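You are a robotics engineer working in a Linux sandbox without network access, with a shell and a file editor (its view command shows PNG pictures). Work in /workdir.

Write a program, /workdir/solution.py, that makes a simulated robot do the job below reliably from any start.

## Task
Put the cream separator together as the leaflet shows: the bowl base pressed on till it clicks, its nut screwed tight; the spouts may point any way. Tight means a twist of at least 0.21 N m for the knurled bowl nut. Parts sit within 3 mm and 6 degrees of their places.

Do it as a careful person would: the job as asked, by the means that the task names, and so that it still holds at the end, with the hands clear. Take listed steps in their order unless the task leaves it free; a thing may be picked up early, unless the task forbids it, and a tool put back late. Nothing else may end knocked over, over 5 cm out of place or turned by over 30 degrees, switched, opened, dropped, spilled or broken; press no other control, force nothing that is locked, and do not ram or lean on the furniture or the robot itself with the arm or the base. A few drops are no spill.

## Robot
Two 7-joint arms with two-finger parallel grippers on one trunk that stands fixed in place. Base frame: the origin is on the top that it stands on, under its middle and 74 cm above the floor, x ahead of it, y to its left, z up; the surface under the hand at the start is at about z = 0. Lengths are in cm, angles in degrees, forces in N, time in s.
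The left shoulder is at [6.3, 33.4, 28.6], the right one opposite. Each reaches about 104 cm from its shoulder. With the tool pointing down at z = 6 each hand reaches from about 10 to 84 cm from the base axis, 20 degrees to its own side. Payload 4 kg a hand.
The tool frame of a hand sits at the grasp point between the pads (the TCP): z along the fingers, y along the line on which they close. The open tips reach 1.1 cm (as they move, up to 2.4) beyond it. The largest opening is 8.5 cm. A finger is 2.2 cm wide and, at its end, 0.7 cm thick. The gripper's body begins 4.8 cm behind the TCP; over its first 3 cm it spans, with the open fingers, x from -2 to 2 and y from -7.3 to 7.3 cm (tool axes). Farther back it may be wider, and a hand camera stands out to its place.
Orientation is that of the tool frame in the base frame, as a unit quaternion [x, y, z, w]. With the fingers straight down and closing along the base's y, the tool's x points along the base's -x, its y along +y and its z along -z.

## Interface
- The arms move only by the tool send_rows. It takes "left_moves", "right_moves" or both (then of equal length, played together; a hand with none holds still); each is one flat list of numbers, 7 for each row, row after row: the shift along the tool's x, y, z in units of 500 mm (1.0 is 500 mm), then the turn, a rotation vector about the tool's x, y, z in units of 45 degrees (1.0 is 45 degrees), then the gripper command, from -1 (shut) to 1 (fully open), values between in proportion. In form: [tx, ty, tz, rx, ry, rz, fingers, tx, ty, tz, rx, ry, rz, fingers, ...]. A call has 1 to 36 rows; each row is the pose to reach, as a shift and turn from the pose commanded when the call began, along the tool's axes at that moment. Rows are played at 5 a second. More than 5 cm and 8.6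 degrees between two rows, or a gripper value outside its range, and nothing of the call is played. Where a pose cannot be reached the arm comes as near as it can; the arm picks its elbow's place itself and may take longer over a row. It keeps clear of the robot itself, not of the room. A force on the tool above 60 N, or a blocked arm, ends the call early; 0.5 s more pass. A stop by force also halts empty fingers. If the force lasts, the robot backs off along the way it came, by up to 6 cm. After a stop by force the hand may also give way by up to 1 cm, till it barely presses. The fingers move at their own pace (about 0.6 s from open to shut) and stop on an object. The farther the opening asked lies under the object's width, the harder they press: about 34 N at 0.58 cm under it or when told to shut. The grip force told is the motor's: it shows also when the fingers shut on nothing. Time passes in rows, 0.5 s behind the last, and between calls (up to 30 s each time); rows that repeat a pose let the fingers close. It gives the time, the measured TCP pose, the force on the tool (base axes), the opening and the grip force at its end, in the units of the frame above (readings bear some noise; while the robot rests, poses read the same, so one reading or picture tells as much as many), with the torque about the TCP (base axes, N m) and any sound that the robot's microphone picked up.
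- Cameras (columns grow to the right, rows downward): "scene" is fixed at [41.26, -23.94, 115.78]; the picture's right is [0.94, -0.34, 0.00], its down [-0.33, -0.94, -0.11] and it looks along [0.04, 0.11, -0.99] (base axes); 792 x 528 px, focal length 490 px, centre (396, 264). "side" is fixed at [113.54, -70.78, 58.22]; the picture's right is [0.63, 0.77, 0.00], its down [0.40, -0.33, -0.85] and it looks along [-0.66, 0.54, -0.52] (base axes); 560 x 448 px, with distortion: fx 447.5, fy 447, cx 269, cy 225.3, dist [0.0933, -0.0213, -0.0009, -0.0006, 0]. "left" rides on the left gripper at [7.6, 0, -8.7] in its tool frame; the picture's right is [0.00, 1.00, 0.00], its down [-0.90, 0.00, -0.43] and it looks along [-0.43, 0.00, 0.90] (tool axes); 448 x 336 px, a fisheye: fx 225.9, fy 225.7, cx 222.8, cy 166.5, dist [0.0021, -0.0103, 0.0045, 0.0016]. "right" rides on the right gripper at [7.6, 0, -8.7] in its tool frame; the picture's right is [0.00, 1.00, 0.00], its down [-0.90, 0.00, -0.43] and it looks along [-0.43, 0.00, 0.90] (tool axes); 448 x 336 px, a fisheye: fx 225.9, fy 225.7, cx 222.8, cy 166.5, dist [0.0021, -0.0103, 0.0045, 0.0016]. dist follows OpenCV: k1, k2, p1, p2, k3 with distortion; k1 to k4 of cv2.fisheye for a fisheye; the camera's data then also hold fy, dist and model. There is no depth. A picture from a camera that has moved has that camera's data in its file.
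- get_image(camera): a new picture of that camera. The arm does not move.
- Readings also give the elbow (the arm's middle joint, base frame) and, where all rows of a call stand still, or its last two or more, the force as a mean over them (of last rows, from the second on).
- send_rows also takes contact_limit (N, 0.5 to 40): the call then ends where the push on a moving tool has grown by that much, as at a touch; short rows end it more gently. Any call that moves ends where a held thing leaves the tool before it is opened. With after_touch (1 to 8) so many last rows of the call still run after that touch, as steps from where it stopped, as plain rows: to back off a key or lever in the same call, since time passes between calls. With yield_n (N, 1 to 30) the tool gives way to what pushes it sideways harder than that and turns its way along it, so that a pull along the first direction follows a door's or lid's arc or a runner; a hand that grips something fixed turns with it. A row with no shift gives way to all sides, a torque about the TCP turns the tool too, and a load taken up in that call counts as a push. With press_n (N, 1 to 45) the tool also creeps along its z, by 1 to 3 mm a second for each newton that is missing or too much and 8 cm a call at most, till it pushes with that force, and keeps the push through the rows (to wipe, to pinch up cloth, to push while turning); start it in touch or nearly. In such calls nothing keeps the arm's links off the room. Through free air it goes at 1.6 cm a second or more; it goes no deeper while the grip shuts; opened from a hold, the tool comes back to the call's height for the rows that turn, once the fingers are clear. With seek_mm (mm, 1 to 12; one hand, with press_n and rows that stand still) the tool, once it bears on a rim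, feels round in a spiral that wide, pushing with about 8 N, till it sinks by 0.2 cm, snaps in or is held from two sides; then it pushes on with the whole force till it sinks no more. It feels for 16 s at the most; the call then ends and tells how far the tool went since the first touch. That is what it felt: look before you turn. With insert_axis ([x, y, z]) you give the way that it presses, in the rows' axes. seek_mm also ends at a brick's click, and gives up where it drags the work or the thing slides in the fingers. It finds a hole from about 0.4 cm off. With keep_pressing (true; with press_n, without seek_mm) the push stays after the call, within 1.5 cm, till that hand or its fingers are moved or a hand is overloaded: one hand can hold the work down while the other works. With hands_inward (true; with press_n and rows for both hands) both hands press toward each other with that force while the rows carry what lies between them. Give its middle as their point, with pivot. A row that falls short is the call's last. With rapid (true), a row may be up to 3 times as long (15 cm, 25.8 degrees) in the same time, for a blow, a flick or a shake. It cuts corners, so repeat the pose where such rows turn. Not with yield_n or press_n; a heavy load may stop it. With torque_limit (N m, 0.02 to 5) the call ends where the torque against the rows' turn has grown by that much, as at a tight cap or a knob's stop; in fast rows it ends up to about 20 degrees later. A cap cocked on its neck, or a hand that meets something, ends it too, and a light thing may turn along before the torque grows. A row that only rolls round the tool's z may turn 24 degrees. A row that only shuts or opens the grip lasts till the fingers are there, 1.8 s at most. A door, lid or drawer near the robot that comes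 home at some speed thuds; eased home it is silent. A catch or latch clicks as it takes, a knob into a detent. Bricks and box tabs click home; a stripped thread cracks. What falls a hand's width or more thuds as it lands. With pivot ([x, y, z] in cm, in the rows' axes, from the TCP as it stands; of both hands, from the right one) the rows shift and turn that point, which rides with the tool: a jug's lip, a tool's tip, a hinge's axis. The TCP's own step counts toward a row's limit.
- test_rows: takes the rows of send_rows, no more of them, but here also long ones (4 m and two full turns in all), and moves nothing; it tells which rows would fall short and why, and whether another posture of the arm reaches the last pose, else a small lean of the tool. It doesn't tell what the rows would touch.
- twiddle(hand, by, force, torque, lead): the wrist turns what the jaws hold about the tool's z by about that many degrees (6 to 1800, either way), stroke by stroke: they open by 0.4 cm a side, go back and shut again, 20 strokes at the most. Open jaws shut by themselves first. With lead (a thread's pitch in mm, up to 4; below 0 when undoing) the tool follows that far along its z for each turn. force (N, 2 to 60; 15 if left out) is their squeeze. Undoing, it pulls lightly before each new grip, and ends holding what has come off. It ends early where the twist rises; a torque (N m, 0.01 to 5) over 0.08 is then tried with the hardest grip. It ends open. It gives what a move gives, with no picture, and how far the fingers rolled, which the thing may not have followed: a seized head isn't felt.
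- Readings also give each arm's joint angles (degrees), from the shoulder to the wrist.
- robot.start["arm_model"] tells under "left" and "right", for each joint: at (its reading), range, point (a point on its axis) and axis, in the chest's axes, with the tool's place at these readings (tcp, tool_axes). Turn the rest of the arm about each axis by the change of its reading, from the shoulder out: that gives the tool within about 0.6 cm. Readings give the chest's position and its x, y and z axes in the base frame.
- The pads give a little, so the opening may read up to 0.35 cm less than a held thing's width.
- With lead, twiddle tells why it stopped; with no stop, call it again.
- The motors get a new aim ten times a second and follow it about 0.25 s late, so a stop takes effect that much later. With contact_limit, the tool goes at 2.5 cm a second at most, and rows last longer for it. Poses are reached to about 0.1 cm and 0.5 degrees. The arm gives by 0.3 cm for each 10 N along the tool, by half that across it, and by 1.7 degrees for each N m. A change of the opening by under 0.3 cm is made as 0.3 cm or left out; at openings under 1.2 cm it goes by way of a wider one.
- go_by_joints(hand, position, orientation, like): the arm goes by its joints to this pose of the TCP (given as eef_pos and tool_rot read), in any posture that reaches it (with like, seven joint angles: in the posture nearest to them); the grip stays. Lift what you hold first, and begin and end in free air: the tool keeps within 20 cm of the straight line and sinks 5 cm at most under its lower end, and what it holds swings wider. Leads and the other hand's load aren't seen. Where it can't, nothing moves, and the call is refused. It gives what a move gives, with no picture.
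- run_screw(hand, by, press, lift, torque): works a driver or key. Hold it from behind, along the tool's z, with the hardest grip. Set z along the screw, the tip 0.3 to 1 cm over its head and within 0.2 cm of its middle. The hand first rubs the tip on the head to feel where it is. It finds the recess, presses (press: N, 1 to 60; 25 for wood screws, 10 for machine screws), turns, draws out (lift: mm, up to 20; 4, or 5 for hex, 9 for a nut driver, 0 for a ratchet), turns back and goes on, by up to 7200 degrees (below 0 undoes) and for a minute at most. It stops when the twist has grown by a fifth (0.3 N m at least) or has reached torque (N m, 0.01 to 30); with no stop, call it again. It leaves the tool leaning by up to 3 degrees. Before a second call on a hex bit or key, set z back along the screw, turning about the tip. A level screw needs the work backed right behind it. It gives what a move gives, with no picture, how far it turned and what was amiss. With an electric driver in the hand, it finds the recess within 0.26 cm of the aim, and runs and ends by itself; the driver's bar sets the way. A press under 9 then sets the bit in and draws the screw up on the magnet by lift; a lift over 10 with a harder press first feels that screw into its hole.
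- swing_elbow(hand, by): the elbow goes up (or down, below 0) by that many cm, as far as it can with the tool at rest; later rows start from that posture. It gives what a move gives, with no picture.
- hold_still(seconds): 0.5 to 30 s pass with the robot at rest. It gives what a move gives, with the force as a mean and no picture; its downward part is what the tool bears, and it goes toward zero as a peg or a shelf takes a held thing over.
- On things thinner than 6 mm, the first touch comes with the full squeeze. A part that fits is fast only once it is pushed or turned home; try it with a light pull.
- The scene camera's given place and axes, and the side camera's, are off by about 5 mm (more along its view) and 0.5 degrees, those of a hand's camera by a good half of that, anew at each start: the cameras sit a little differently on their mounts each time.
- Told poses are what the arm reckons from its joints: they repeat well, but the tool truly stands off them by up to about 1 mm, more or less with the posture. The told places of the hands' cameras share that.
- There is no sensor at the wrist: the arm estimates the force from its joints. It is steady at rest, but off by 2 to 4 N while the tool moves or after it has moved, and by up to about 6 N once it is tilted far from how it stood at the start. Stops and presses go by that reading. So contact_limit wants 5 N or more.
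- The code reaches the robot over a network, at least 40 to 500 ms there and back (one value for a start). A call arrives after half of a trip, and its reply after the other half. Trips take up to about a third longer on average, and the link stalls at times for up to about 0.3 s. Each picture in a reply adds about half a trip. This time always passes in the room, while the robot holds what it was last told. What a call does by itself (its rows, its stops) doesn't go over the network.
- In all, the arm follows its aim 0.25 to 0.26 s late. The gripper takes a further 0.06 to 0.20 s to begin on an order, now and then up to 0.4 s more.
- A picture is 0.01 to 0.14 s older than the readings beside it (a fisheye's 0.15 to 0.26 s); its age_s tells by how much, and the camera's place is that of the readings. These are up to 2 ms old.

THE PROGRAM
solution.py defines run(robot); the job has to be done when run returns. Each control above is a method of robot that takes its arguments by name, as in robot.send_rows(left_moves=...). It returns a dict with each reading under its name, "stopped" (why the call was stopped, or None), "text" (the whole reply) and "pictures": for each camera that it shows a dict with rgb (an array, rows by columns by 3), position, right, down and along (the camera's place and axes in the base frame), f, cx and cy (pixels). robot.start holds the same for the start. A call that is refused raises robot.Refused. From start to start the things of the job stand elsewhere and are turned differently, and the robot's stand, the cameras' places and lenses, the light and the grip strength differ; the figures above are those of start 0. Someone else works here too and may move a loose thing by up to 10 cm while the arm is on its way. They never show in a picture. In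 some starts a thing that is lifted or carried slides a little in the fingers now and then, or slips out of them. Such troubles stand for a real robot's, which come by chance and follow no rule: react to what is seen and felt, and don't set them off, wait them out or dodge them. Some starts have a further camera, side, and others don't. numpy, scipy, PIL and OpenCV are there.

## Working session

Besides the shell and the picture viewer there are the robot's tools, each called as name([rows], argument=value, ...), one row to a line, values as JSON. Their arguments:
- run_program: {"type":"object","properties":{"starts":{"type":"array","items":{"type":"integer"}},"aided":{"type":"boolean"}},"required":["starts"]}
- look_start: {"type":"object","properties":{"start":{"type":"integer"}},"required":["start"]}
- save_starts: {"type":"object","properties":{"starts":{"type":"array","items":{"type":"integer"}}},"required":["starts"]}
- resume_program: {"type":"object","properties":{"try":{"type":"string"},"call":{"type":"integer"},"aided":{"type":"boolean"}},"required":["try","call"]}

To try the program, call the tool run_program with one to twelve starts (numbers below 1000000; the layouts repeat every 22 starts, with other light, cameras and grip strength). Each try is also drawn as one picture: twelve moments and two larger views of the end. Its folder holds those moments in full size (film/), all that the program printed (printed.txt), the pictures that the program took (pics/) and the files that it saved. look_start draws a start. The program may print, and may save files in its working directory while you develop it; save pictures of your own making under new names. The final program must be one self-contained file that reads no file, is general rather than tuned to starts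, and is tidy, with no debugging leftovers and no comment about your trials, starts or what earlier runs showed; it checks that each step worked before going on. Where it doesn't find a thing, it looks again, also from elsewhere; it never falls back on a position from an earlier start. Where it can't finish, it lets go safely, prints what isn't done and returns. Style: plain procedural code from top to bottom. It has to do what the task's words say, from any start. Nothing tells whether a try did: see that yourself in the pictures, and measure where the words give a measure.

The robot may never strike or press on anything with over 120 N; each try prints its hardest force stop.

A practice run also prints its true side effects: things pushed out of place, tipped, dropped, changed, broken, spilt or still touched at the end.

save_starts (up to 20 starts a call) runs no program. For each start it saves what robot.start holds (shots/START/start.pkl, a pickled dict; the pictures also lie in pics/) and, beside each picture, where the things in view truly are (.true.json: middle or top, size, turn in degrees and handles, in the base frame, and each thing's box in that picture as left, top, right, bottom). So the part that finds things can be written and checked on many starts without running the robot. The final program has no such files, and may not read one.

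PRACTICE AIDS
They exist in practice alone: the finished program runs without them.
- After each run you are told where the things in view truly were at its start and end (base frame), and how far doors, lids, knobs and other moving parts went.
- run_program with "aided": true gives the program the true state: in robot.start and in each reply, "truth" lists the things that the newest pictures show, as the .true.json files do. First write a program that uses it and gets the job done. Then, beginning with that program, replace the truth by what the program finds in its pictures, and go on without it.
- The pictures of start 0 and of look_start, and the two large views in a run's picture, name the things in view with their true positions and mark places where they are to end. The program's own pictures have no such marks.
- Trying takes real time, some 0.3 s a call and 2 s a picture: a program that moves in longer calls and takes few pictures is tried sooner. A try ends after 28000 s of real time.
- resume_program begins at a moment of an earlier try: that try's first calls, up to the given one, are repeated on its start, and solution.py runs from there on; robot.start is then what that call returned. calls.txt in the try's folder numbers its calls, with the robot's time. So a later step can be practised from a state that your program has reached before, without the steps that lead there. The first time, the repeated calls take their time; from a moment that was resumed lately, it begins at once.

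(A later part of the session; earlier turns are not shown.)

View /workdir/tmp/m1.png

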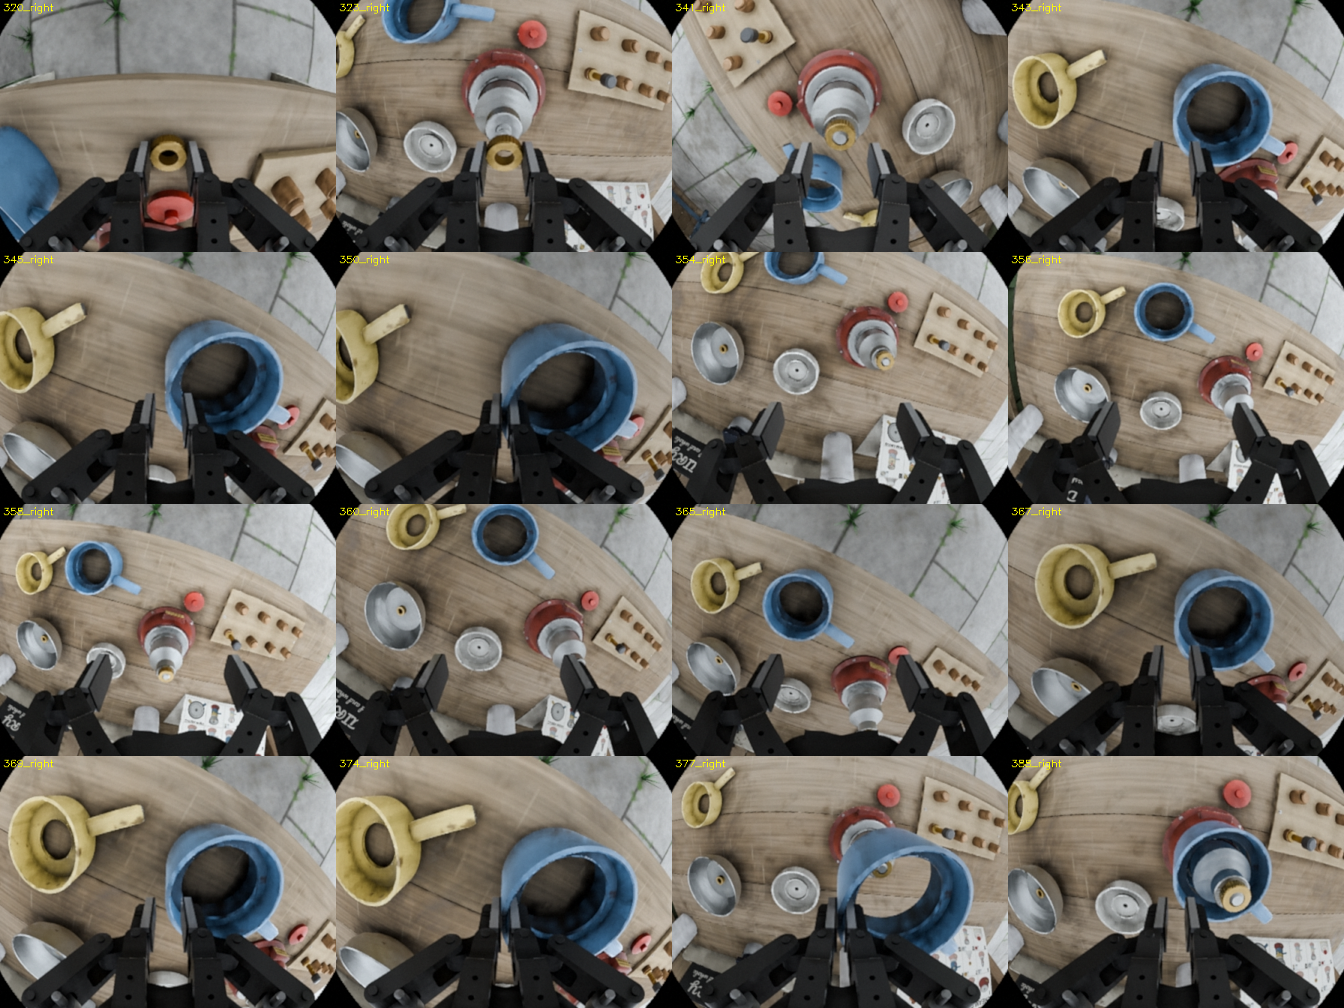

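View /workdir/tmp/m2.png

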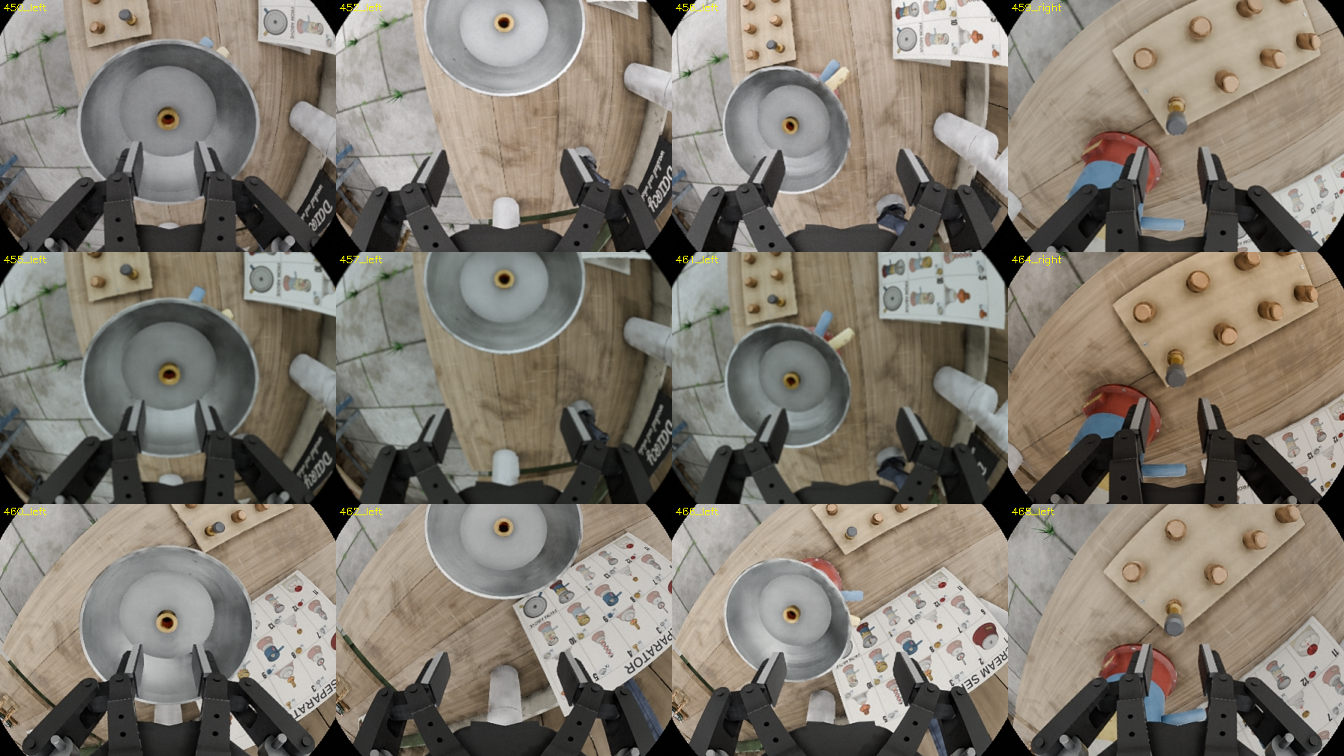

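```bash
cd /workdir && cat dev/final.sh; cp solution.py tmp/keep_v3.py; sh dev/final.sh; cp solution.py tmp/cand_v4.py; cp old/final_v3.py solution.py; diff old/final_v3.py tmp/cand_v4.py
```

```text
#!/bin/sh
cd /workdir; cat dev/p[0-9]_*.py | grep -v "^ *log(" > ${1:-solution.py}; python3 -c "import ast,sys;ast.parse(open(sys.argv[1]).read())" ${1:-solution.py}
147,148c147,155
< # How a part that lies too near the separator for that is taken by its two ends, to move it away.
< END_GRIPS = {"tap plug": dict(width=7.33, grip=3.67, depth=.6, turn=90)}
---
> # How a lying part is taken by its two ends: a wide one, to tip it up by TIPPING degrees, and the
> # plug, to move it away from the separator.
> END_GRIPS = {
>     "skim spout": dict(width=7.4, grip=3.7, depth=-4, turn=90),
>     "cream spout": dict(width=4.8, grip=2.4, depth=-4, turn=90),
>     "float chamber": dict(width=3.4, grip=1.7, depth=-4, turn=90),
>     "tap plug": dict(width=7.33, grip=3.67, depth=.6, turn=90),
> }
> TIPPING = 55
216a224,227
> def is_lying(axis):
>     return abs(axis[2]) < .5
> 
> 
925c936
<         way = unit(np.cross(axis, heading(thing["pipe"] - 90)))
---
>         way = unit(np.cross(axis, np.cross(heading(thing["pipe"]), axis)))
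1085,1089c1096,1097
< def find_pipe(views, thing):
<     """Note which way a spout's pipe points, unless that is known and the pictures hide it."""
<     kind, pose = thing["kind"], thing["pose"]
<     if kind not in PIPES:
<         return
---
> def pipe_of(views, kind, pose):
>     """Which way the pipe of a spout at this pose points, and how plainly the pictures show that."""
1100,1101c1108,1125
<     if votes.max() > .3 or "pipe" not in thing:
<         thing["pipe"] = bearing(ways[np.argmax(votes), 0])
---
>     return ways[np.argmax(votes), 0], votes.max()
> 
> 
> def find_pipe(views, thing):
>     """Note which way a spout's pipe points, unless that is known and the pictures hide it."""
>     if thing["kind"] not in PIPES:
>         return
>     way, plain = pipe_of(views, thing["kind"], thing["pose"])
>     if plain > .3 or "pipe" not in thing:
>         thing["pipe"] = bearing(way)
> 
> 
> def ends_by_pipe(views, kind, pose):
>     """A lying spout's pose, with its two like ends told apart by where the pipe sits."""
>     spans, middle = [(.4, .2)] * 2 + [(1, .2)] + [(9, 3)] * 2 + [(0, 1)], size_of(kind)[1] / 2
>     poses = [search_pose(views, kind, guess, spans, ANY_WAY, frame_of(guess[1]), middle)[0]
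>              for guess in (pose, flipped(kind, pose))]
>     return max(poses, key=lambda pose: pipe_of(views, kind, pose)[1])
1300a1325,1326
>             if kind in PIPES and is_lying(pose[1]):
>                 pose = ends_by_pipe(views, kind, pose)
1333,1336d1358
< def is_lying(axis):
<     return abs(axis[2]) < .5
< 
< 
1411c1433,1434
<     room = room_for(grasp, opening_for(grip), solids) if grasp_reach(job, hand, grasp) >= 0 else None
---
>     reach = grasp_reach(job, hand, grasp)
>     room = room_for(grasp, opening_for(grip), solids) if reach >= 0 else None
1414c1437,1438
<     return dict(score=3 * room - .12 * abs(lean) - 30, hand=hand, grip=grip, passing=False, way=(yaw, lean, 0))
---
>     score = 3 * room + .1 * min(reach, 10) - .12 * abs(lean) + .5 * (hand == job["hand"]) - 30
>     return dict(score=score, hand=hand, grip=grip, passing=False, way=(yaw, lean, 0))
1476c1500,1501
<     move(job, hand, raised(job["aim"][hand], 3), step=1.5)
---
>     pose = job["aim"][hand]
>     move(job, hand, backed(pose, 7) if abs(pose[5]) > TIPPING - 10 else raised(pose, 3), step=1.5)
1571,1572c1596,1597
< def free_place(job, thing):
<     """A clear spot that both hands reach, on the table between the places where things have stood."""
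---
> def free_places(job, thing):
>     """Spots between the places where things have stood, first the clear ones that both hands reach."""
1581c1606,1624
<     return max(((a + b) / 2 for index, a in enumerate(job["places"]) for b in job["places"][index:]), key=merit)
---
>     spots = [(a + b) / 2 for index, a in enumerate(job["places"]) for b in job["places"][index:]]
>     return sorted(spots, key=merit, reverse=True)
> 
> 
> def tipped_up(job, hand, thing, hold):
>     """A stance that rests a wide part, held by its ends, on its edge so that it will settle on its foot."""
>     solids, choices = obstacles(job, thing), []
>     for place in free_places(job, thing)[:20]:
>         for turn in range(-120, 121, 30):
>             pose = stance(place, outward(job, hand, place) + turn, 0, -TIPPING * np.sign(hold[1][1]))
>             points = surface_points(thing["kind"], part_at(pose, hold)) - place
>             pose[:3] -= *points.mean(0)[:2], points[:, 2].min()
>             tipped = dict(thing, pose=part_at(pose, hold))
>             if "pipe" in thing:
>                 tipped["pipe"] += pose[3] - job["aim"][hand][3]
>             points = np.vstack([surface_points(*solid) for solid in solids_of(tipped)])
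>             room = min(2 * (room_for(pose, FULL_OPENING, solids) or -3), clearances(points, solids).min())
>             choices.append((room + min(grasp_reach(job, hand, pose), 4) - abs(turn) / 120, pose))
>     return max(choices, key=lambda choice: choice[0])[1]
1625c1668
<     place = free_place(job, thing)
---
>     place = free_places(job, thing)[0]
1789,1790c1832,1835
<     if "turn" in plan["grip"]:
<         place = free_place(job, thing)
---
>     if "turn" in plan["grip"] and is_wide(thing["kind"]):
>         thing["back"] = tipped_up(job, plan["hand"], thing, hold)
>     elif "turn" in plan["grip"]:
>         place = free_places(job, thing)[0]
```

```bash
cd /workdir && sed -n '1195,1900p' tmp/cand_v4.py
```

```text
    survey(job, views)
    for hand in HANDS * 2:
        if hand not in job["centre"]:
            calibrate(job, hand)
    if not job["centre"]:
        return False
    views = views[:1]
    job["ends"] = table_ends(job)
    for point in job["ends"]:
        views = look_over(job, point, 32, job["centre"]) + views
    survey(job, views)
    if len(job["loose"]) < len(ORDER):
        survey(job, look_over(job, housing, 32, job["centre"]) + views)
    job["places"] = [thing["pose"][0] * (1, 1, 0) for thing in job["stack"] + job["loose"]]
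    return True


def spot(job, view, thing, radius):
    """Look for a standing part within radius of where it was, and note where it is."""
    kind, foot = thing["kind"], thing["pose"][0]
    others = [other for other in job["loose"] + job["stack"][:1] if other is not thing]
    found = [search_pose([view], kind, thing["pose"], [(.8, .2)] * 2 + [(0, 1)] * 4, LEVEL)]
    if found[0][1] < .68:
        nearby = find_standing(view, kind, around(foot, radius + 9), foot[2], .2, 8)
        found += [(pose, match - .05) for pose, match in nearby]
    found = [(pose, match) for pose, match in found
             if match > .5 and apart(pose[0], foot) < radius and not overlap(kind, pose, others)]
    if found:
        thing["pose"] = max(found, key=lambda result: result[1])[0]
        find_pipe([view], thing)
    return bool(found)


def check_neighbours(job, view, thing):
    """Follow any other part in this picture that has been moved."""
    for other in job["loose"]:
        kind, pose = other["kind"], other["pose"]
        if other is not thing and not other.get("fallen") and apart(pose[0], view["eye"]) < 25:
            hiding = [solid for solid in known_solids(job, other) if solid[0] != "disc"]
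            if shown(view, kind, pose, hiding) and match_of([view], kind, fit_pose([view], kind, pose, LEVEL)) < .4:
                spot(job, view, other, 11)


def on_spindle(job, kind, pose):
    return is_upright(kind, pose[1]) and apart(pose[0], housing_of(job)) < .45 and pose[0][2] > 5


def settled(job, kind, pose):
    """The pose, set square if the part stands on the spindle, the table, the board or the rack, else None."""
    if on_spindle(job, kind, pose):
        return housing_of(job) + pose[0][2] * UP, UP
    levels = [0, BOARD_HEIGHT, RACK_HEIGHT.get(kind, 0)]
    level = min(levels, key=lambda level: abs(level - pose[0][2]))
    if is_upright(kind, pose[1]) and abs(level - pose[0][2]) < .5:
        return np.r_[pose[0][:2], level], UP
    return None


def can_rest(job, thing, pose):
    """Whether the part could lie so: not inside another, and on the table or borne round its middle."""
    kind = thing["kind"]
    points = surface_points(kind, pose)
    gaps = clearances(points, obstacles(job, thing))
    if on_spindle(job, kind, pose):
        return gaps.min() > -.7 and pose[0][2] < max(stack_top(job), PARTS[kind]["seat"]) + .5
    if gaps.min() < -.5 or np.mean(gaps < 0) > .15 or points[:, 2].min() < -.7:
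        return False
    contacts = (points[gaps < .7] - points.mean(0)) @ circle(1, 0, 8).T
    return points[:, 2].min() < RACK_HEIGHT["disc"] + .5 or contacts.max(0, initial=-9).min() > -.5


def likeliest_pose(job, views, thing, area):
    """Where in the area these views show the part best, in whatever way it lies, and the match."""
    kind, known = thing["kind"], known_solids(job, thing)

    def neighbours(place):
        return [(other, pose) for other, pose in known if apart(pose[0], place) < 9 + size_of(other)[0]]

    def judged(pose):
        twin = any(other == kind and np.linalg.norm(pose[0] - foot) < .3 + (foot[2] < 5) for other, (foot, _) in known)
        if twin or not can_rest(job, thing, pose):
            return pose, 0.0
        near = neighbours(pose[0])
        match = match_of(views, kind, pose, near)
        match *= .8 ** sum(np.linalg.norm(pose[0] - foot) < 2 for foot in thing.get("not at", ()))
        # A part that is upside down shows few edges, and they all fit the upright part too.
        match *= .93 if pose[1][2] < -.8 else 1
        match *= min(sum(len(visible_edges(view, kind, pose, near)[0]) for view in views) / 70, 1)
        return pose, match * (stands_out(views, kind, pose, known) ** .5 if colour_of(kind) == "steel" else 1)

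    others = [other for other in job["loose"] + job["stack"][:1] if other is not thing]
    results = [(thing["pose"], 0.0)]
    for level in {0, RACK_HEIGHT.get(kind, 0)}:
        for view in views:
            for pose, match in find_standing(view, kind, area, level, count=6):
                if match > .45 and not overlap(kind, pose, others):
                    for _ in range(2):
                        pose = fit_pose(views, kind, pose, ANY_WAY, others=neighbours(pose[0]))
                    results.append(judged(pose))
    places = list(coloured_places(views, kind, area, max(9, stack_top(job) + 3), known, 7))
    if apart(thing["pose"][0], housing_of(job)) < 8:
        heights = np.arange(stack_top(job), PARTS[kind]["seat"] - 2, -2.5) + size_of(kind)[1] * .45
        places[2:2] = [housing_of(job) + height * UP for height in heights]
    for place in places:
        if max(match for _, match in results) < .68:
            results += map(judged, find_fallen(views, kind, place, neighbours(place)))
    return max(results, key=lambda result: result[1])


def look_at(job, point, height):
    """Pictures of a place, taken from farther out if the separator overhangs it."""
    away = (point - housing_of(job)) * (1, 1, 0)
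    if stack_top(job) > point[2] + 15 and 5 < np.linalg.norm(away) < 17:
        point = housing_of(job) + 17 * unit(away)
    return look_over(job, point, max(height, point[2] + 13), job["centre"])


def find_again(job, thing):
    """Look for a part that isn't where it was: round that place, then over the whole table."""
    kind = thing["kind"]
    places = [(thing["pose"][0], 20, 20), (housing_of(job), 32, 30)] + [(end, 32, 30) for end in job["ends"]]
    for point, height, radius in places:
        views = look_at(job, point, height)
        pose, match = likeliest_pose(job, views, thing, around(point, radius))
        if match > .42 and (height > 20 or apart(pose[0], point) > 7):
            views = look_at(job, pose[0], 20)
            pose, match = likeliest_pose(job, views, thing, around(pose[0], 8))
        if match > .47:
            if kind == "nut" and pose[1][2] < 0:
                pose = flipped(kind, pose)
            if kind in PIPES and is_lying(pose[1]):
                pose = ends_by_pipe(views, kind, pose)
            standing = settled(job, kind, pose)
            thing.update(pose=standing or pose, fallen=standing is None, views=views)
            find_pipe(views, thing)
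            return True
    return False


# ------------------------------------------------------------------ taking parts
# A hold is a part's pose in the tool's frame.

def hold_of(pose, part):
    axes = tool_axes(pose)
    return (part[0] - pose[:3]) @ axes, part[1] @ axes


def part_at(pose, hold):
    axes = tool_axes(pose)
    return pose[:3] + axes @ hold[0], axes @ hold[1]


def stance_for(hold, foot, yaw):
    """The stance that stands the held part upright with its foot here."""
    x, y, z = -hold[1]
    pose = stance(foot, yaw, -np.degrees(np.arctan2(x, np.hypot(y, z))), np.degrees(np.arctan2(y, z)))
    pose[:3] -= tool_axes(pose) @ hold[0]
    return pose


def backed(pose, by):
    return pose - np.r_[tool_axes(pose)[:, 2] * by, 0, 0, 0]


def grasp_stance(grip, part, yaw, lean, side):
    """Where the hand takes a part, closing across its axis; side tells which wall of a wide one."""
    foot, axis = part
    if is_lying(axis):
        yaw, roll = yaw + (bearing(axis) + grip.get("turn", 0) - yaw + 90) % 180 - 90, 0
    else:
        _, across, along = axis @ tool_axes(stance(foot, yaw, lean))
        roll = -np.degrees(np.arctan(across / np.copysign(max(abs(along), .01), along)))
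    pose = stance(foot + grip["grip"] * axis, yaw, lean, roll)
    axes = tool_axes(pose)
    depth = max(grip["depth"] - 1.1 * abs(np.sin(np.radians(lean))), min(grip["depth"], .45))
    pose[:3] += axes[:, 2] * (depth - fingertip(grip["width"])) - axes[:, 1] * side * grip.get("wall", 0)
    return pose


def opening_for(grip):
    return min(grip["width"] + (1.2 if grip["width"] > 5 else 1.6), FULL_OPENING)


def holding(job, hand):
    return job["opening"][hand] == 0 and gap_of(job, hand) > .2


def gripped_as_meant(job, hand):
    width = job["grip"][hand]["width"]
    return holding(job, hand) and .55 * width < gap_of(job, hand) < width + .7


def placing_reach(job, hand, hold, turn):
    """The reach to spare when this hand brings the held part over the separator, turned so far."""
    above = job["centre"][hand] + (stack_top(job) + 1.5) * UP
    return reach_margin(job, hand, stance_for(hold, above, outward(job, hand, above) + turn))


def grasp_reach(job, hand, grasp):
    return min(reach_margin(job, hand, pose) for pose in (grasp, backed(grasp, 8), raised(grasp, 8)))


def room_for(grasp, opening, solids):
    """How much room the open hand has at this grasp, or None if its way there is barred."""
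    axes = tool_axes(grasp)
    cloud = grasp[:3] + hand_points(opening) @ axes.T
    way_in = [z * UP - 8 * axes[:, 2] for z in range(0, 17, 4)] + [-4 * axes[:, 2]]
    rooms = [clearances(cloud + shift, solids).min() for shift in (0, 2.5 * UP, *way_in)]
    return None if min(rooms[2:]) < .5 else min(*rooms, 1.5)


def rate_grasp(job, thing, solids, hand, yaw, lean, side):
    """A plan to take the part this way, with a score, or None if that won't do."""
    kind, part = thing["kind"], thing["pose"]
    slant = angle_between(part[1], -tool_axes(grasp_stance(PARTS[kind], part, yaw, lean, side))[:, 2])
    passing = (slant > 85 or "upside down" in thing) and kind in PASSING_GRIPS and len(job["centre"]) == 2
    grip = PASSING_GRIPS[kind] if passing else PARTS[kind]
    grasp = grasp_stance(grip, part, yaw, lean, side)
    if abs(grasp[5]) > 20 or (slant > grip.get("slant", 36) and not passing):
        return None
    reach = grasp_reach(job, hand, grasp)
    if not passing:
        hold = hold_of(grasp, part)
        reach = min(reach, max(placing_reach(job, hand, hold, turn) for turn in (0, 70, -70)))
    room = room_for(grasp, opening_for(grip), solids) if reach >= 0 else None
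    if room is None:
        return None
    awkward = max(np.hypot(lean, 1.5 * grasp[5]), .5 * (180 - slant) * (slant > 125) if passing else slant)
    farther = max(HANDS, key=lambda hand: apart(shoulder_of(job, hand), housing_of(job)))
    score = (3 * room + .3 * min(reach, 3) - .12 * awkward + .5 * (hand == (farther if passing else job["hand"]))
             - abs(yaw - outward(job, hand, grasp)) / 120)
    return dict(score=score, hand=hand, grip=grip, passing=passing, way=(yaw, lean, side))


def rate_end_grasp(job, thing, solids, hand, yaw, lean):
    """A plan to take a lying part by its ends, scored below any other, or None if that won't do."""
    grip = END_GRIPS[thing["kind"]]
    grasp = grasp_stance(grip, thing["pose"], yaw, lean, 0)
    reach = grasp_reach(job, hand, grasp)
    room = room_for(grasp, opening_for(grip), solids) if reach >= 0 else None
    if room is None:
        return None
    score = 3 * room + .1 * min(reach, 10) - .12 * abs(lean) + .5 * (hand == job["hand"]) - 30
    return dict(score=score, hand=hand, grip=grip, passing=False, way=(yaw, lean, 0))


def plan_grasp(job, thing):
    """The best way to take this part, or None."""
    foot, axis = thing["pose"]
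    solids = [solid for solid in obstacles(job, thing) + solids_of(thing)[1:] if apart(solid[1][0], foot) < 40]
    slanted, spacing, plans = abs(axis[2]) < .99, 180 if is_lying(axis) else 15, []
    for hand in job["centre"]:
        ahead = outward(job, hand, foot)
        turns = ((bearing(axis) - ahead) * slanted + np.arange(0, 360, spacing) + 180) % 360 - 180
        for lean in (0, 8, -8, 14, -14, 20, -20, 26, -26, 32, -32):
            rated = [rate_grasp(job, thing, solids, hand, ahead + turn, lean, side)
                     for turn in turns if abs(turn) < (125 if slanted else 91)
                     for side in ((1, -1) if "wall" in PARTS[thing["kind"]] else (0,))]
            if is_lying(axis) and thing["kind"] in END_GRIPS:
                rated += [rate_end_grasp(job, thing, solids, hand, ahead + (turn + 270) % 360 - 180, lean)
                          for turn in turns]
            plans += [plan for plan in rated if plan]
            if any(plan and plan["score"] > 4.5 for plan in rated):
                break
    return max(plans, key=lambda plan: plan["score"], default=None)


def stance_over(thing, plan, height):
    """The planned grasp, drawn back till the TCP is this far over the part."""
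    grasp = grasp_stance(plan["grip"], thing["pose"], *plan["way"])
    top = surface_points(thing["kind"], thing["pose"])[:, 2].max()
    return backed(grasp, (top + height - grasp[2]) / -tool_axes(grasp)[2, 2])


def line_up(job, thing):
    """Bring a hand just over the part, following it if it is moved. Gives the plan, or None."""
    kind = thing["kind"]
    for height in (7, 3.2, 3.2, 3.2, 3.2):
        plan = plan_grasp(job, thing)
        if plan is None:
            return None
        hand, before = plan["hand"], thing["pose"][0]
        take_turn(job, hand)
        job["opening"][hand] = opening_for(plan["grip"])
        travel(job, hand, stance_over(thing, plan, height))
        view = take_view(job, hand)
        if thing.get("fallen"):
            others = [solid for solid in known_solids(job, thing) if apart(solid[1][0], before) < 14]
            thing["pose"] = fit_pose([view] + thing["views"], kind, thing["pose"], ANY_WAY, others=others)
            there = match_of([view], kind, thing["pose"], others) > .35
        else:
            there = spot(job, view, thing, 11)
        if not there:
            thing.setdefault("not at", []).append(before)
            return None
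        check_neighbours(job, view, thing)
        if height < 4 and apart(before, thing["pose"][0]) < .8:
            return plan
    return None


def let_go(job, hand):
    """Open the fingers a little and draw them back out of the way."""
    grip = job["grip"][hand]
    set_opening(job, hand, 1.3 if "wall" in grip else opening_for(grip))
    pose = job["aim"][hand]
    move(job, hand, backed(pose, 7) if abs(pose[5]) > TIPPING - 10 else raised(pose, 3), step=1.5)


def pick_up(job, thing):
    """Shut a hand on the part. Gives the plan and the hold, or None."""
    kind, plan = thing["kind"], line_up(job, thing)
    if plan is None:
        return None
    hand, grip = plan["hand"], plan["grip"]
    grasp, over = grasp_stance(grip, thing["pose"], *plan["way"]), stance_over(thing, plan, 3.2)
    job["grip"][hand] = grip
    if not all(feel_to(job, hand, pose, step) for pose, step in ((over, .5), (backed(grasp, 1.3), .5), (grasp, .2))):
        if np.linalg.norm((job["aim"][hand] - grasp)[:3]) > grip["depth"]:
< truncated lines 320-379 >
...range(10) if clearances(column + far * away, stack_solids(job)).min() > .6)
    return lifted, lifted + (*(next(free, 0) * away), 0, 0, 0)


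def carry(job, hand, thing, hold, target):
    """Lift the held part and bring it to the target. Tells if it got there."""
    start, kind = job["aim"][hand], thing["kind"]
    load = surface_points(kind, hold, 1.5)
    if kind in PIPES:
        sweep = np.vstack([circle(radius, PIPES[kind][0] - 1.3, 40) for radius in (8, 10, 12)])
        load = np.vstack([load, hold[0] + sweep @ frame_of(hold[1]).T])
    load = [load, load + (0, 0, min(slide_of(kind, job["grip"][hand]), 2))]
    for _ in range(3):
        stopped = (move(job, hand, *way_out(job, hand, kind, hold), step=1)
                   or travel(job, hand, target, load, thing))
        if not stopped or not holding(job, hand):
            break
    if "pipe" in thing:
        thing["pipe"] += job["aim"][hand][3] - start[3]
    thing["pose"] = part_at(measured(job, hand), hold)
    return not stopped and holding(job, hand)


def free_places(job, thing):
    """Spots between the places where things have stood, first the clear ones that both hands reach."""
    solids = obstacles(job, thing)

    def merit(place):
        room = clearances(place + np.outer(range(0, 28, 2), UP), solids).min()
        reach = min(reach_margin(job, hand, stance(place + z * UP, outward(job, hand, place)))
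                    for hand in HANDS for z in (3, 25))
        return min(room, 9) + min(reach, 0) / 2 - apart(place, housing_of(job)) / 50

    spots = [(a + b) / 2 for index, a in enumerate(job["places"]) for b in job["places"][index:]]
    return sorted(spots, key=merit, reverse=True)


def tipped_up(job, hand, thing, hold):
    """A stance that rests a wide part, held by its ends, on its edge so that it will settle on its foot."""
    solids, choices = obstacles(job, thing), []
    for place in free_places(job, thing)[:20]:
        for turn in range(-120, 121, 30):
            pose = stance(place, outward(job, hand, place) + turn, 0, -TIPPING * np.sign(hold[1][1]))
            points = surface_points(thing["kind"], part_at(pose, hold)) - place
            pose[:3] -= *points.mean(0)[:2], points[:, 2].min()
            tipped = dict(thing, pose=part_at(pose, hold))
            if "pipe" in thing:
                tipped["pipe"] += pose[3] - job["aim"][hand][3]
            points = np.vstack([surface_points(*solid) for solid in solids_of(tipped)])
            room = min(2 * (room_for(pose, FULL_OPENING, solids) or -3), clearances(points, solids).min())
            choices.append((room + min(grasp_reach(job, hand, pose), 4) - abs(turn) / 120, pose))
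    return max(choices, key=lambda choice: choice[0])[1]


def facing(axis, held, spin, way):
    """Tool axes, the fingers level to the left (way 1) or right, that lay the held axis along axis."""
    axes = tool_axes(stance(MEETING_POINT, 0, spin, 90 * way))
    return axes @ turn_by(unit(np.cross(held, axis @ axes)) * angle_between(held, axis @ axes))


def hand_over(job, giver, thing, hold):
    """Pass the part to the other hand, which takes it from its top. Gives that hand's hold, or None."""
    kind, taker, way = thing["kind"], other_hand(giver), 1 if giver == "right" else -1
    grip, axis = PARTS[kind], np.array([0.0, way, 0.0])
    hold = flipped(kind, hold) if "upside down" in thing else hold
    spin = max((45, -45, 135, -135), key=lambda spin: np.sum(
        facing(axis, hold[1], spin, way) * [[.3, 0, 1], [0, 0, 0], [.1, 0, -1]]))
    axes = facing(axis, hold[1], spin, way)
    offer = stance_of(MEETING_POINT - axes @ (hold[0] + grip["grip"] * hold[1]), axes, 0)
    if not carry(job, giver, thing, hold, stance(offer[:3] - 8 * axis, offer[3])):
        return None
    unwind(job, taker)
    if move(job, giver, offer, rest=1):
        return None
    hold = check_hold(job, giver, kind, hold)
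    thing["pose"] = foot, axis = part_at(measured(job, giver), hold)

    holds = [hold_of(grasp_stance(grip, (foot, UP), 0, lean, 0), (foot, UP))
             for lean in (0, 8, -8, 14, 20, 26) if abs(lean) < grip.get("slant", 36)]
    taken = max(holds, key=lambda held: min(placing_reach(job, taker, held, 0), 2))
    axes = facing(axis, taken[1], -45 if spin in (45, -135) else 45, -way)
    grasp = stance_of(foot - axes @ taken[0], axes, 0)
    job["hand"], job["grip"][taker], job["opening"][taker] = taker, grip, opening_for(grip)
    if not move(job, taker, backed(grasp, 14), backed(grasp, 5)) and feel_to(job, taker, grasp):
        set_opening(job, taker, 0)
    leaving = giver if gripped_as_meant(job, taker) else taker
    set_opening(job, leaving, opening_for(job["grip"][leaving]))
    move(job, leaving, backed(job["aim"][leaving], 3), step=1)
    move(job, leaving, backed(job["aim"][leaving], 9))
    park(job, leaving)
    job["hand"] = hand = other_hand(leaving)
    hold = hold_of(measured(job, hand), thing["pose"])
    move(job, hand, stance(job["aim"][hand][:3], job["aim"][hand][3]))
    if hand == giver or not holding(job, hand):
        return None
    place = free_places(job, thing)[0]
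    thing["back"] = stance_for(hold, place, outward(job, hand, place))
    thing.pop("upside down", None)
    return check_hold(job, hand, kind, hold)


# ------------------------------------------------------------------ fitting parts

def seat_of(job, kind):
    return PARTS[kind]["seat"] + DISC_PITCH * sum(thing["kind"] == kind == "disc" for thing in job["stack"])


def plan_placing(job, hand, thing, hold):
    """The hand's bearing at the separator: outward, unless the reach or a pipe wants another."""
    centre = job["centre"][hand]
    ahead = outward(job, hand, centre)
    later = [other for other in job["loose"] if other is not thing]

    def score(turn):
        room = 12
        if "pipe" in thing:
            end = centre + 12 * heading(thing["pipe"] + ahead + turn - job["aim"][hand][3])
            room = min([apart(end, other["pose"][0]) - size_of(other["kind"])[0] for other in later] + [room])
        return room + 5 * min(placing_reach(job, hand, hold, turn), 1) - abs(turn) / 40

    return ahead + max(range(-120, 121, 10), key=score)


def push_down(job, hand, force, rows, **options):
    down = -UP @ tool_axes(job["aim"][hand])
    return move(job, hand, rest=rows, press_n=force, insert_axis=down.tolist(), **options)


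def set_down(job, hand, kind, hold, yaw):
    """Lower the held part onto its seat, feeling for the way in if it catches. Tells if it is down."""
    seat, entry = seat_of(job, kind), PARTS[kind]["entry"]
    # A disc is let go on the distributor's tube, while the fingers and the palm still have room.
    rest = {"base": seat + .2, "disc": max(seat + .85, 11.3), "nut": entry}.get(kind, seat)
    lowest = rest if kind == "disc" else rest - 1
    for attempt in range(3):
        hold = check_hold(job, hand, kind, hold)
        foot = part_at(measured(job, hand), hold)[0][2]
        if attempt and foot < rest + .4:
            return True
        level = stack_top(job) + .8 if attempt == 0 else foot + .5
        if attempt:
            move(job, hand, raised(job["aim"][hand], .5), step=.5)
        over = stance_for(hold, job["centre"][hand] + level * UP, yaw)
        if not feel_to(job, hand, over) and apart(measured(job, hand), over) > .4:
            return False
        offset = over[2] - level
        for seeking in (False, True) if attempt else (False,):
            if seeking:
                push_down(job, hand, 8, 10, seek_mm=4)
            for z, step in ((entry + .3, .5), (entry - .8, .15), (rest + .8, .5), (lowest, .15)):
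                z = offset + max(z, lowest)
                if z < job["aim"][hand][2] and not lower(job, hand, z, step):
                    break
            foot = part_at(measured(job, hand), hold)[0][2]
            if foot < rest + .4 or not holding(job, hand):
                return True
    return False


def press_home(job, hand):
    """Press the base on till it clicks."""
    for force in (30, 38, 45):
        if not job["clicked"]:
            push_down(job, hand, force, 15)
    return job["clicked"]


def twiddle(job, hand, by, torque):
    lead = 10 * THREAD_PITCH * (1 if by > 0 else -1)
    stopped = command(job, job["robot"].twiddle, hand=hand, by=by, force=15, torque=torque, lead=lead)
    job["aim"][hand], job["opening"][hand] = measured(job, hand), gap_of(job, hand)
    return stopped


def tighten(job, hand, hold):
    """Screw the nut down. Tells if it ran down the thread and is tight; if it binds, undo it."""
    start, rolled = job["aim"][hand], 0
    thread = part_at(start, hold)[0][2] - PARTS["nut"]["seat"]
    if np.hypot(*start[4:]) > 2:
        start = stance(job["centre"][hand] + start[2] * UP, start[3])
        set_opening(job, hand, opening_for(PARTS["nut"]))
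        move(job, hand, start)
    for _ in range(6):
        stopped = twiddle(job, hand, 1800, NUT_TORQUE)
        rolled += job["reading"].get("fingers rolled", 0)
        sunk = min(rolled / 360 * THREAD_PITCH, thread)
        if stopped:
            break
        move(job, hand, raised(start, -sunk))
    if not stopped or "torque" not in stopped:
        return False
    if thread - sunk > .6:
        twiddle(job, hand, -min(rolled + 90, 800), 2 * NUT_TORQUE)
    return thread - sunk <= .6


def on_seat(job, kind, pose):
    """Whether the part at this pose is at its place on the separator."""
    play = .25 if is_wide(kind) else .35
    return on_spindle(job, kind, pose) and -play < pose[0][2] - seat_of(job, kind) < play + .2 * (kind == "disc")


def seated(job, views, kind):
    """Whether these pictures show the part at its place on the separator."""
    seat = job["centre"][job["hand"]] + seat_of(job, kind) * UP
    tilt, play = (6, .2) if is_wide(kind) else (0, 0)
    freedom = (.1 + play, .1 + play, 1, 1.5, 1.5, 0)
    others = [solid for solid in stack_solids(job) if solid[0] != kind or kind == "disc"]
    spans = [(0, 1), (0, 1), (1.5, .15), (tilt, 2), (tilt, 2), (0, 1)]
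    amiss = search_pose(views, kind, (seat, UP), spans, freedom, others=others)
    home = search_pose(views, kind, (seat, UP), [(play, .2)] * 2 + [(0, 1)] * 4, freedom, others=others)
    pose, match = amiss if amiss[1] > home[1] + .02 * is_wide(kind) else home
    return match > .45 and on_seat(job, kind, pose)


def put_back(job, hand, thing, hold):
    """Set the held part down at its place on the table, or as near as the hand gets, and let go."""
    carry(job, hand, thing, hold, raised(thing["back"], 4))
    if holding(job, hand):
        lower(job, hand, thing["back"][2] - 1, step=.3)
        thing["pose"] = part_at(measured(job, hand), hold)
    let_go(job, hand)


def put_on(job, thing, hold):
    """Carry the held part to the separator and fit it. Tells if it is in its place."""
    hand, kind = job["hand"], thing["kind"]
    centre, yaw = job["centre"][hand], plan_placing(job, hand, thing, hold)
    hover = stance_for(hold, centre + (stack_top(job) + 1 + slide_of(kind, job["grip"][hand])) * UP, yaw)
    entry = PARTS[kind]["entry"]
    started = (kind in FASTENED and thing["pose"][0][2] < entry + .3 and on_spindle(job, kind, thing["pose"])
               and not feel_to(job, hand, raised(job["aim"][hand], 1.5), .15))
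    job["clicked"] &= started
    down = started or (carry(job, hand, thing, hold, hover) and set_down(job, hand, kind, hold, yaw))
    # The nut looks alike from both sides, but upside down it slides over the thread.
    sunk = holding(job, hand) and part_at(measured(job, hand), hold)[0][2] < entry - .6
    if kind == "nut" and down and sunk and not started:
        thing["upside down"], down = True, False
    if holding(job, hand) and not down:
        put_back(job, hand, thing, hold)
    if apart(thing["pose"][0], centre) > 6:
        return False
    fast = kind not in FASTENED
    if not fast and holding(job, hand):
        fast = press_home(job, hand) if kind == "base" else tighten(job, hand, hold)
    let_go(job, hand)
    thing["pose"] = centre + seat_of(job, kind) * UP, UP
    top = max(stack_top(job), thing["pose"][0][2] + size_of(kind)[1])
    move(job, hand, at_height(job["aim"][hand], max(top + 3.5, job["aim"][hand][2])), step=2, rest=1)
    return fast and (seated(job, [take_view(job, hand)], kind)
                     or seated(job, look_over(job, centre, top + 8, [hand]), kind))


def try_fitting(job, thing):
    """Take the part, turn it over if need be, and put it on. Tells if it is in its place."""
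    taken = pick_up(job, thing)
    if taken is None:
        return False
    plan, hold = taken
    if "turn" in plan["grip"] and is_wide(thing["kind"]):
        thing["back"] = tipped_up(job, plan["hand"], thing, hold)
    elif "turn" in plan["grip"]:
        place = free_places(job, thing)[0]
        thing["back"] = stance(place + thing["back"][2] * UP, outward(job, plan["hand"], place))
    elif not plan["passing"]:
        return put_on(job, thing, hold)
    else:
        passed = hand_over(job, plan["hand"], thing, hold)
        if passed and placing_reach(job, job["hand"], passed, 0) >= 0:
            return put_on(job, thing, passed)
        hold = passed or hold
    if holding(job, job["hand"]):
        put_back(job, job["hand"], thing, hold)
    return False


def fit_part(job, kind):
    """Put the next part of this kind in its place, trying again after a mishap. Tells if it is done."""
    mine = [thing for thing in job["loose"] if thing["kind"] == kind]
    if not mine:
        job["loose"].append({"kind": kind, "pose": (housing_of(job), UP)})
    thing = min(mine, key=lambda thing: apart(thing["pose"][0], housing_of(job)), default=job["loose"][-1])
    for attempt in range(10):
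        if (attempt or not mine) and not find_again(job, thing):
            break
        if (kind not in FASTENED and on_seat(job, kind, thing["pose"])) or try_fitting(job, thing):
            job["loose"] = [other for other in job["loose"] if other is not thing]
            job["stack"].append(thing)
            return True
    return False


def run(robot):
    job = dict(robot=robot, reading=robot.start, arms=robot.start["arm_model"], aim={}, hand="right",
               opening={hand: FULL_OPENING for hand in HANDS}, grip={}, clicked=False,
               balance={}, mount={}, centre={}, stack=[], loose=[], pegs=[], ends=[], places=[])
    job["aim"] = {hand: measured(job, hand) for hand in HANDS}
    left = list(ORDER)
    if get_bearings(job):
        while left and fit_part(job, left[0]):
            left.pop(0)
    if not left:
        views = look_over(job, housing_of(job), stack_top(job) + 6, [job["hand"]])
        left = [kind for kind in ORDER[-2:] if not seated(job, views, kind)]
    for hand in (job["hand"], other_hand(job["hand"])):
        park(job, hand)
    print("Not done, still to be fitted: " + ", ".join(left) if left else "The separator is put together.")
```

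```bash
cd /workdir && cp tmp/cand_v4.py solution.py && cp solution.py old/final_v4.py && awk 'length>120' solution.py | wc -l && python3 - <<'E'
import ast,re
s=open('/workdir/solution.py').read(); t=ast.parse(s)
names=[n.name for n in t.body if isinstance(n,ast.FunctionDef)]+[x.id for n in t.body if isinstance(n,ast.Assign) for tg in n.targets for x in ast.walk(tg) if isinstance(x,ast.Name)]
print([n for n in names if len(re.findall(r'\b'+n+r'\b',s))<2])
print([l for l in s.splitlines() if re.search(r'\bopen\(|truth|log\(|print\(|pickle|imwrite',l)])
E
head -30 solution.py
```

```text
0
['run']
["# A spout's pipe: its height, and the mix of log(R/G), log(G/B) and brightness in which it stands out.", '# Colours as stretches (from, to, width) in log(R/G), log(G/B), with grey at the origin.', '    log = np.log(cv2.GaussianBlur(rgb.astype(np.float32), (0, 0), .6) + 8)', '    print("Not done, still to be fitted: " + ", ".join(left) if left else "The separator is put together.")']
"""Assemble the cream separator in the leaflet's order. Lengths in cm, angles in degrees.

Every part is a solid of revolution. Its pose is a pair (foot, axis): the middle of its
underside and the unit vector along which it stands.
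"""
import cv2
import numpy as np
from scipy import ndimage
from scipy.optimize import least_squares
from scipy.spatial.transform import Rotation

UP = np.array([0.0, 0.0, 1.0])
HANDS = ("left", "right")

# outline: half the cross-section as (radius, height), anticlockwise; rings: the edges that show
# in a picture, the plainest from above first; under: those that show from below; paint:
# (radius, height, colour) on the surface, the main colour first.
SHAPES = {
    "housing": dict(
        outline=[(0, 0), (7.6, 0), (7.6, .6), (6.8, .6), (5.6, 5.6), (5.13, 5.6), (5.13, 6),
                 (.8, 6), (.8, 6.3), (.4, 6.3), (.4, 7.2), (0, 7.2)],
        rings=[(5.13, 5.97), (7.6, .6), (.8, 6.2)],
        paint=[(6.2, 3.1, "red"), (7.1, .6, "red"), (2.5, 6, "steel"), (4.5, 6, "steel")]),
    "base": dict(
        outline=[(0, 0), (3.8, 0), (3.8, 1.65), (3.53, 1.65), (3.53, 1.25), (.6, 1.25),
                 (.6, 10.1), (0, 10.2)],
        rings=[(3.83, 1.65), (3.11, 1.28), (3.53, 1.62), (.58, 1.15), (.55, 10.08)],
        under=[(3.8, 0), (3.83, 1.65), (.4, 0), (.55, 10.08)],
        paint=[(1.5, 1.25, "steel"), (2.5, 1.25, "steel"), (3.3, 1.28, "gasket"), (3.8, .8, "steel"),
               (.6, 5, "steel"), (.6, 7.5, "steel")]),
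```

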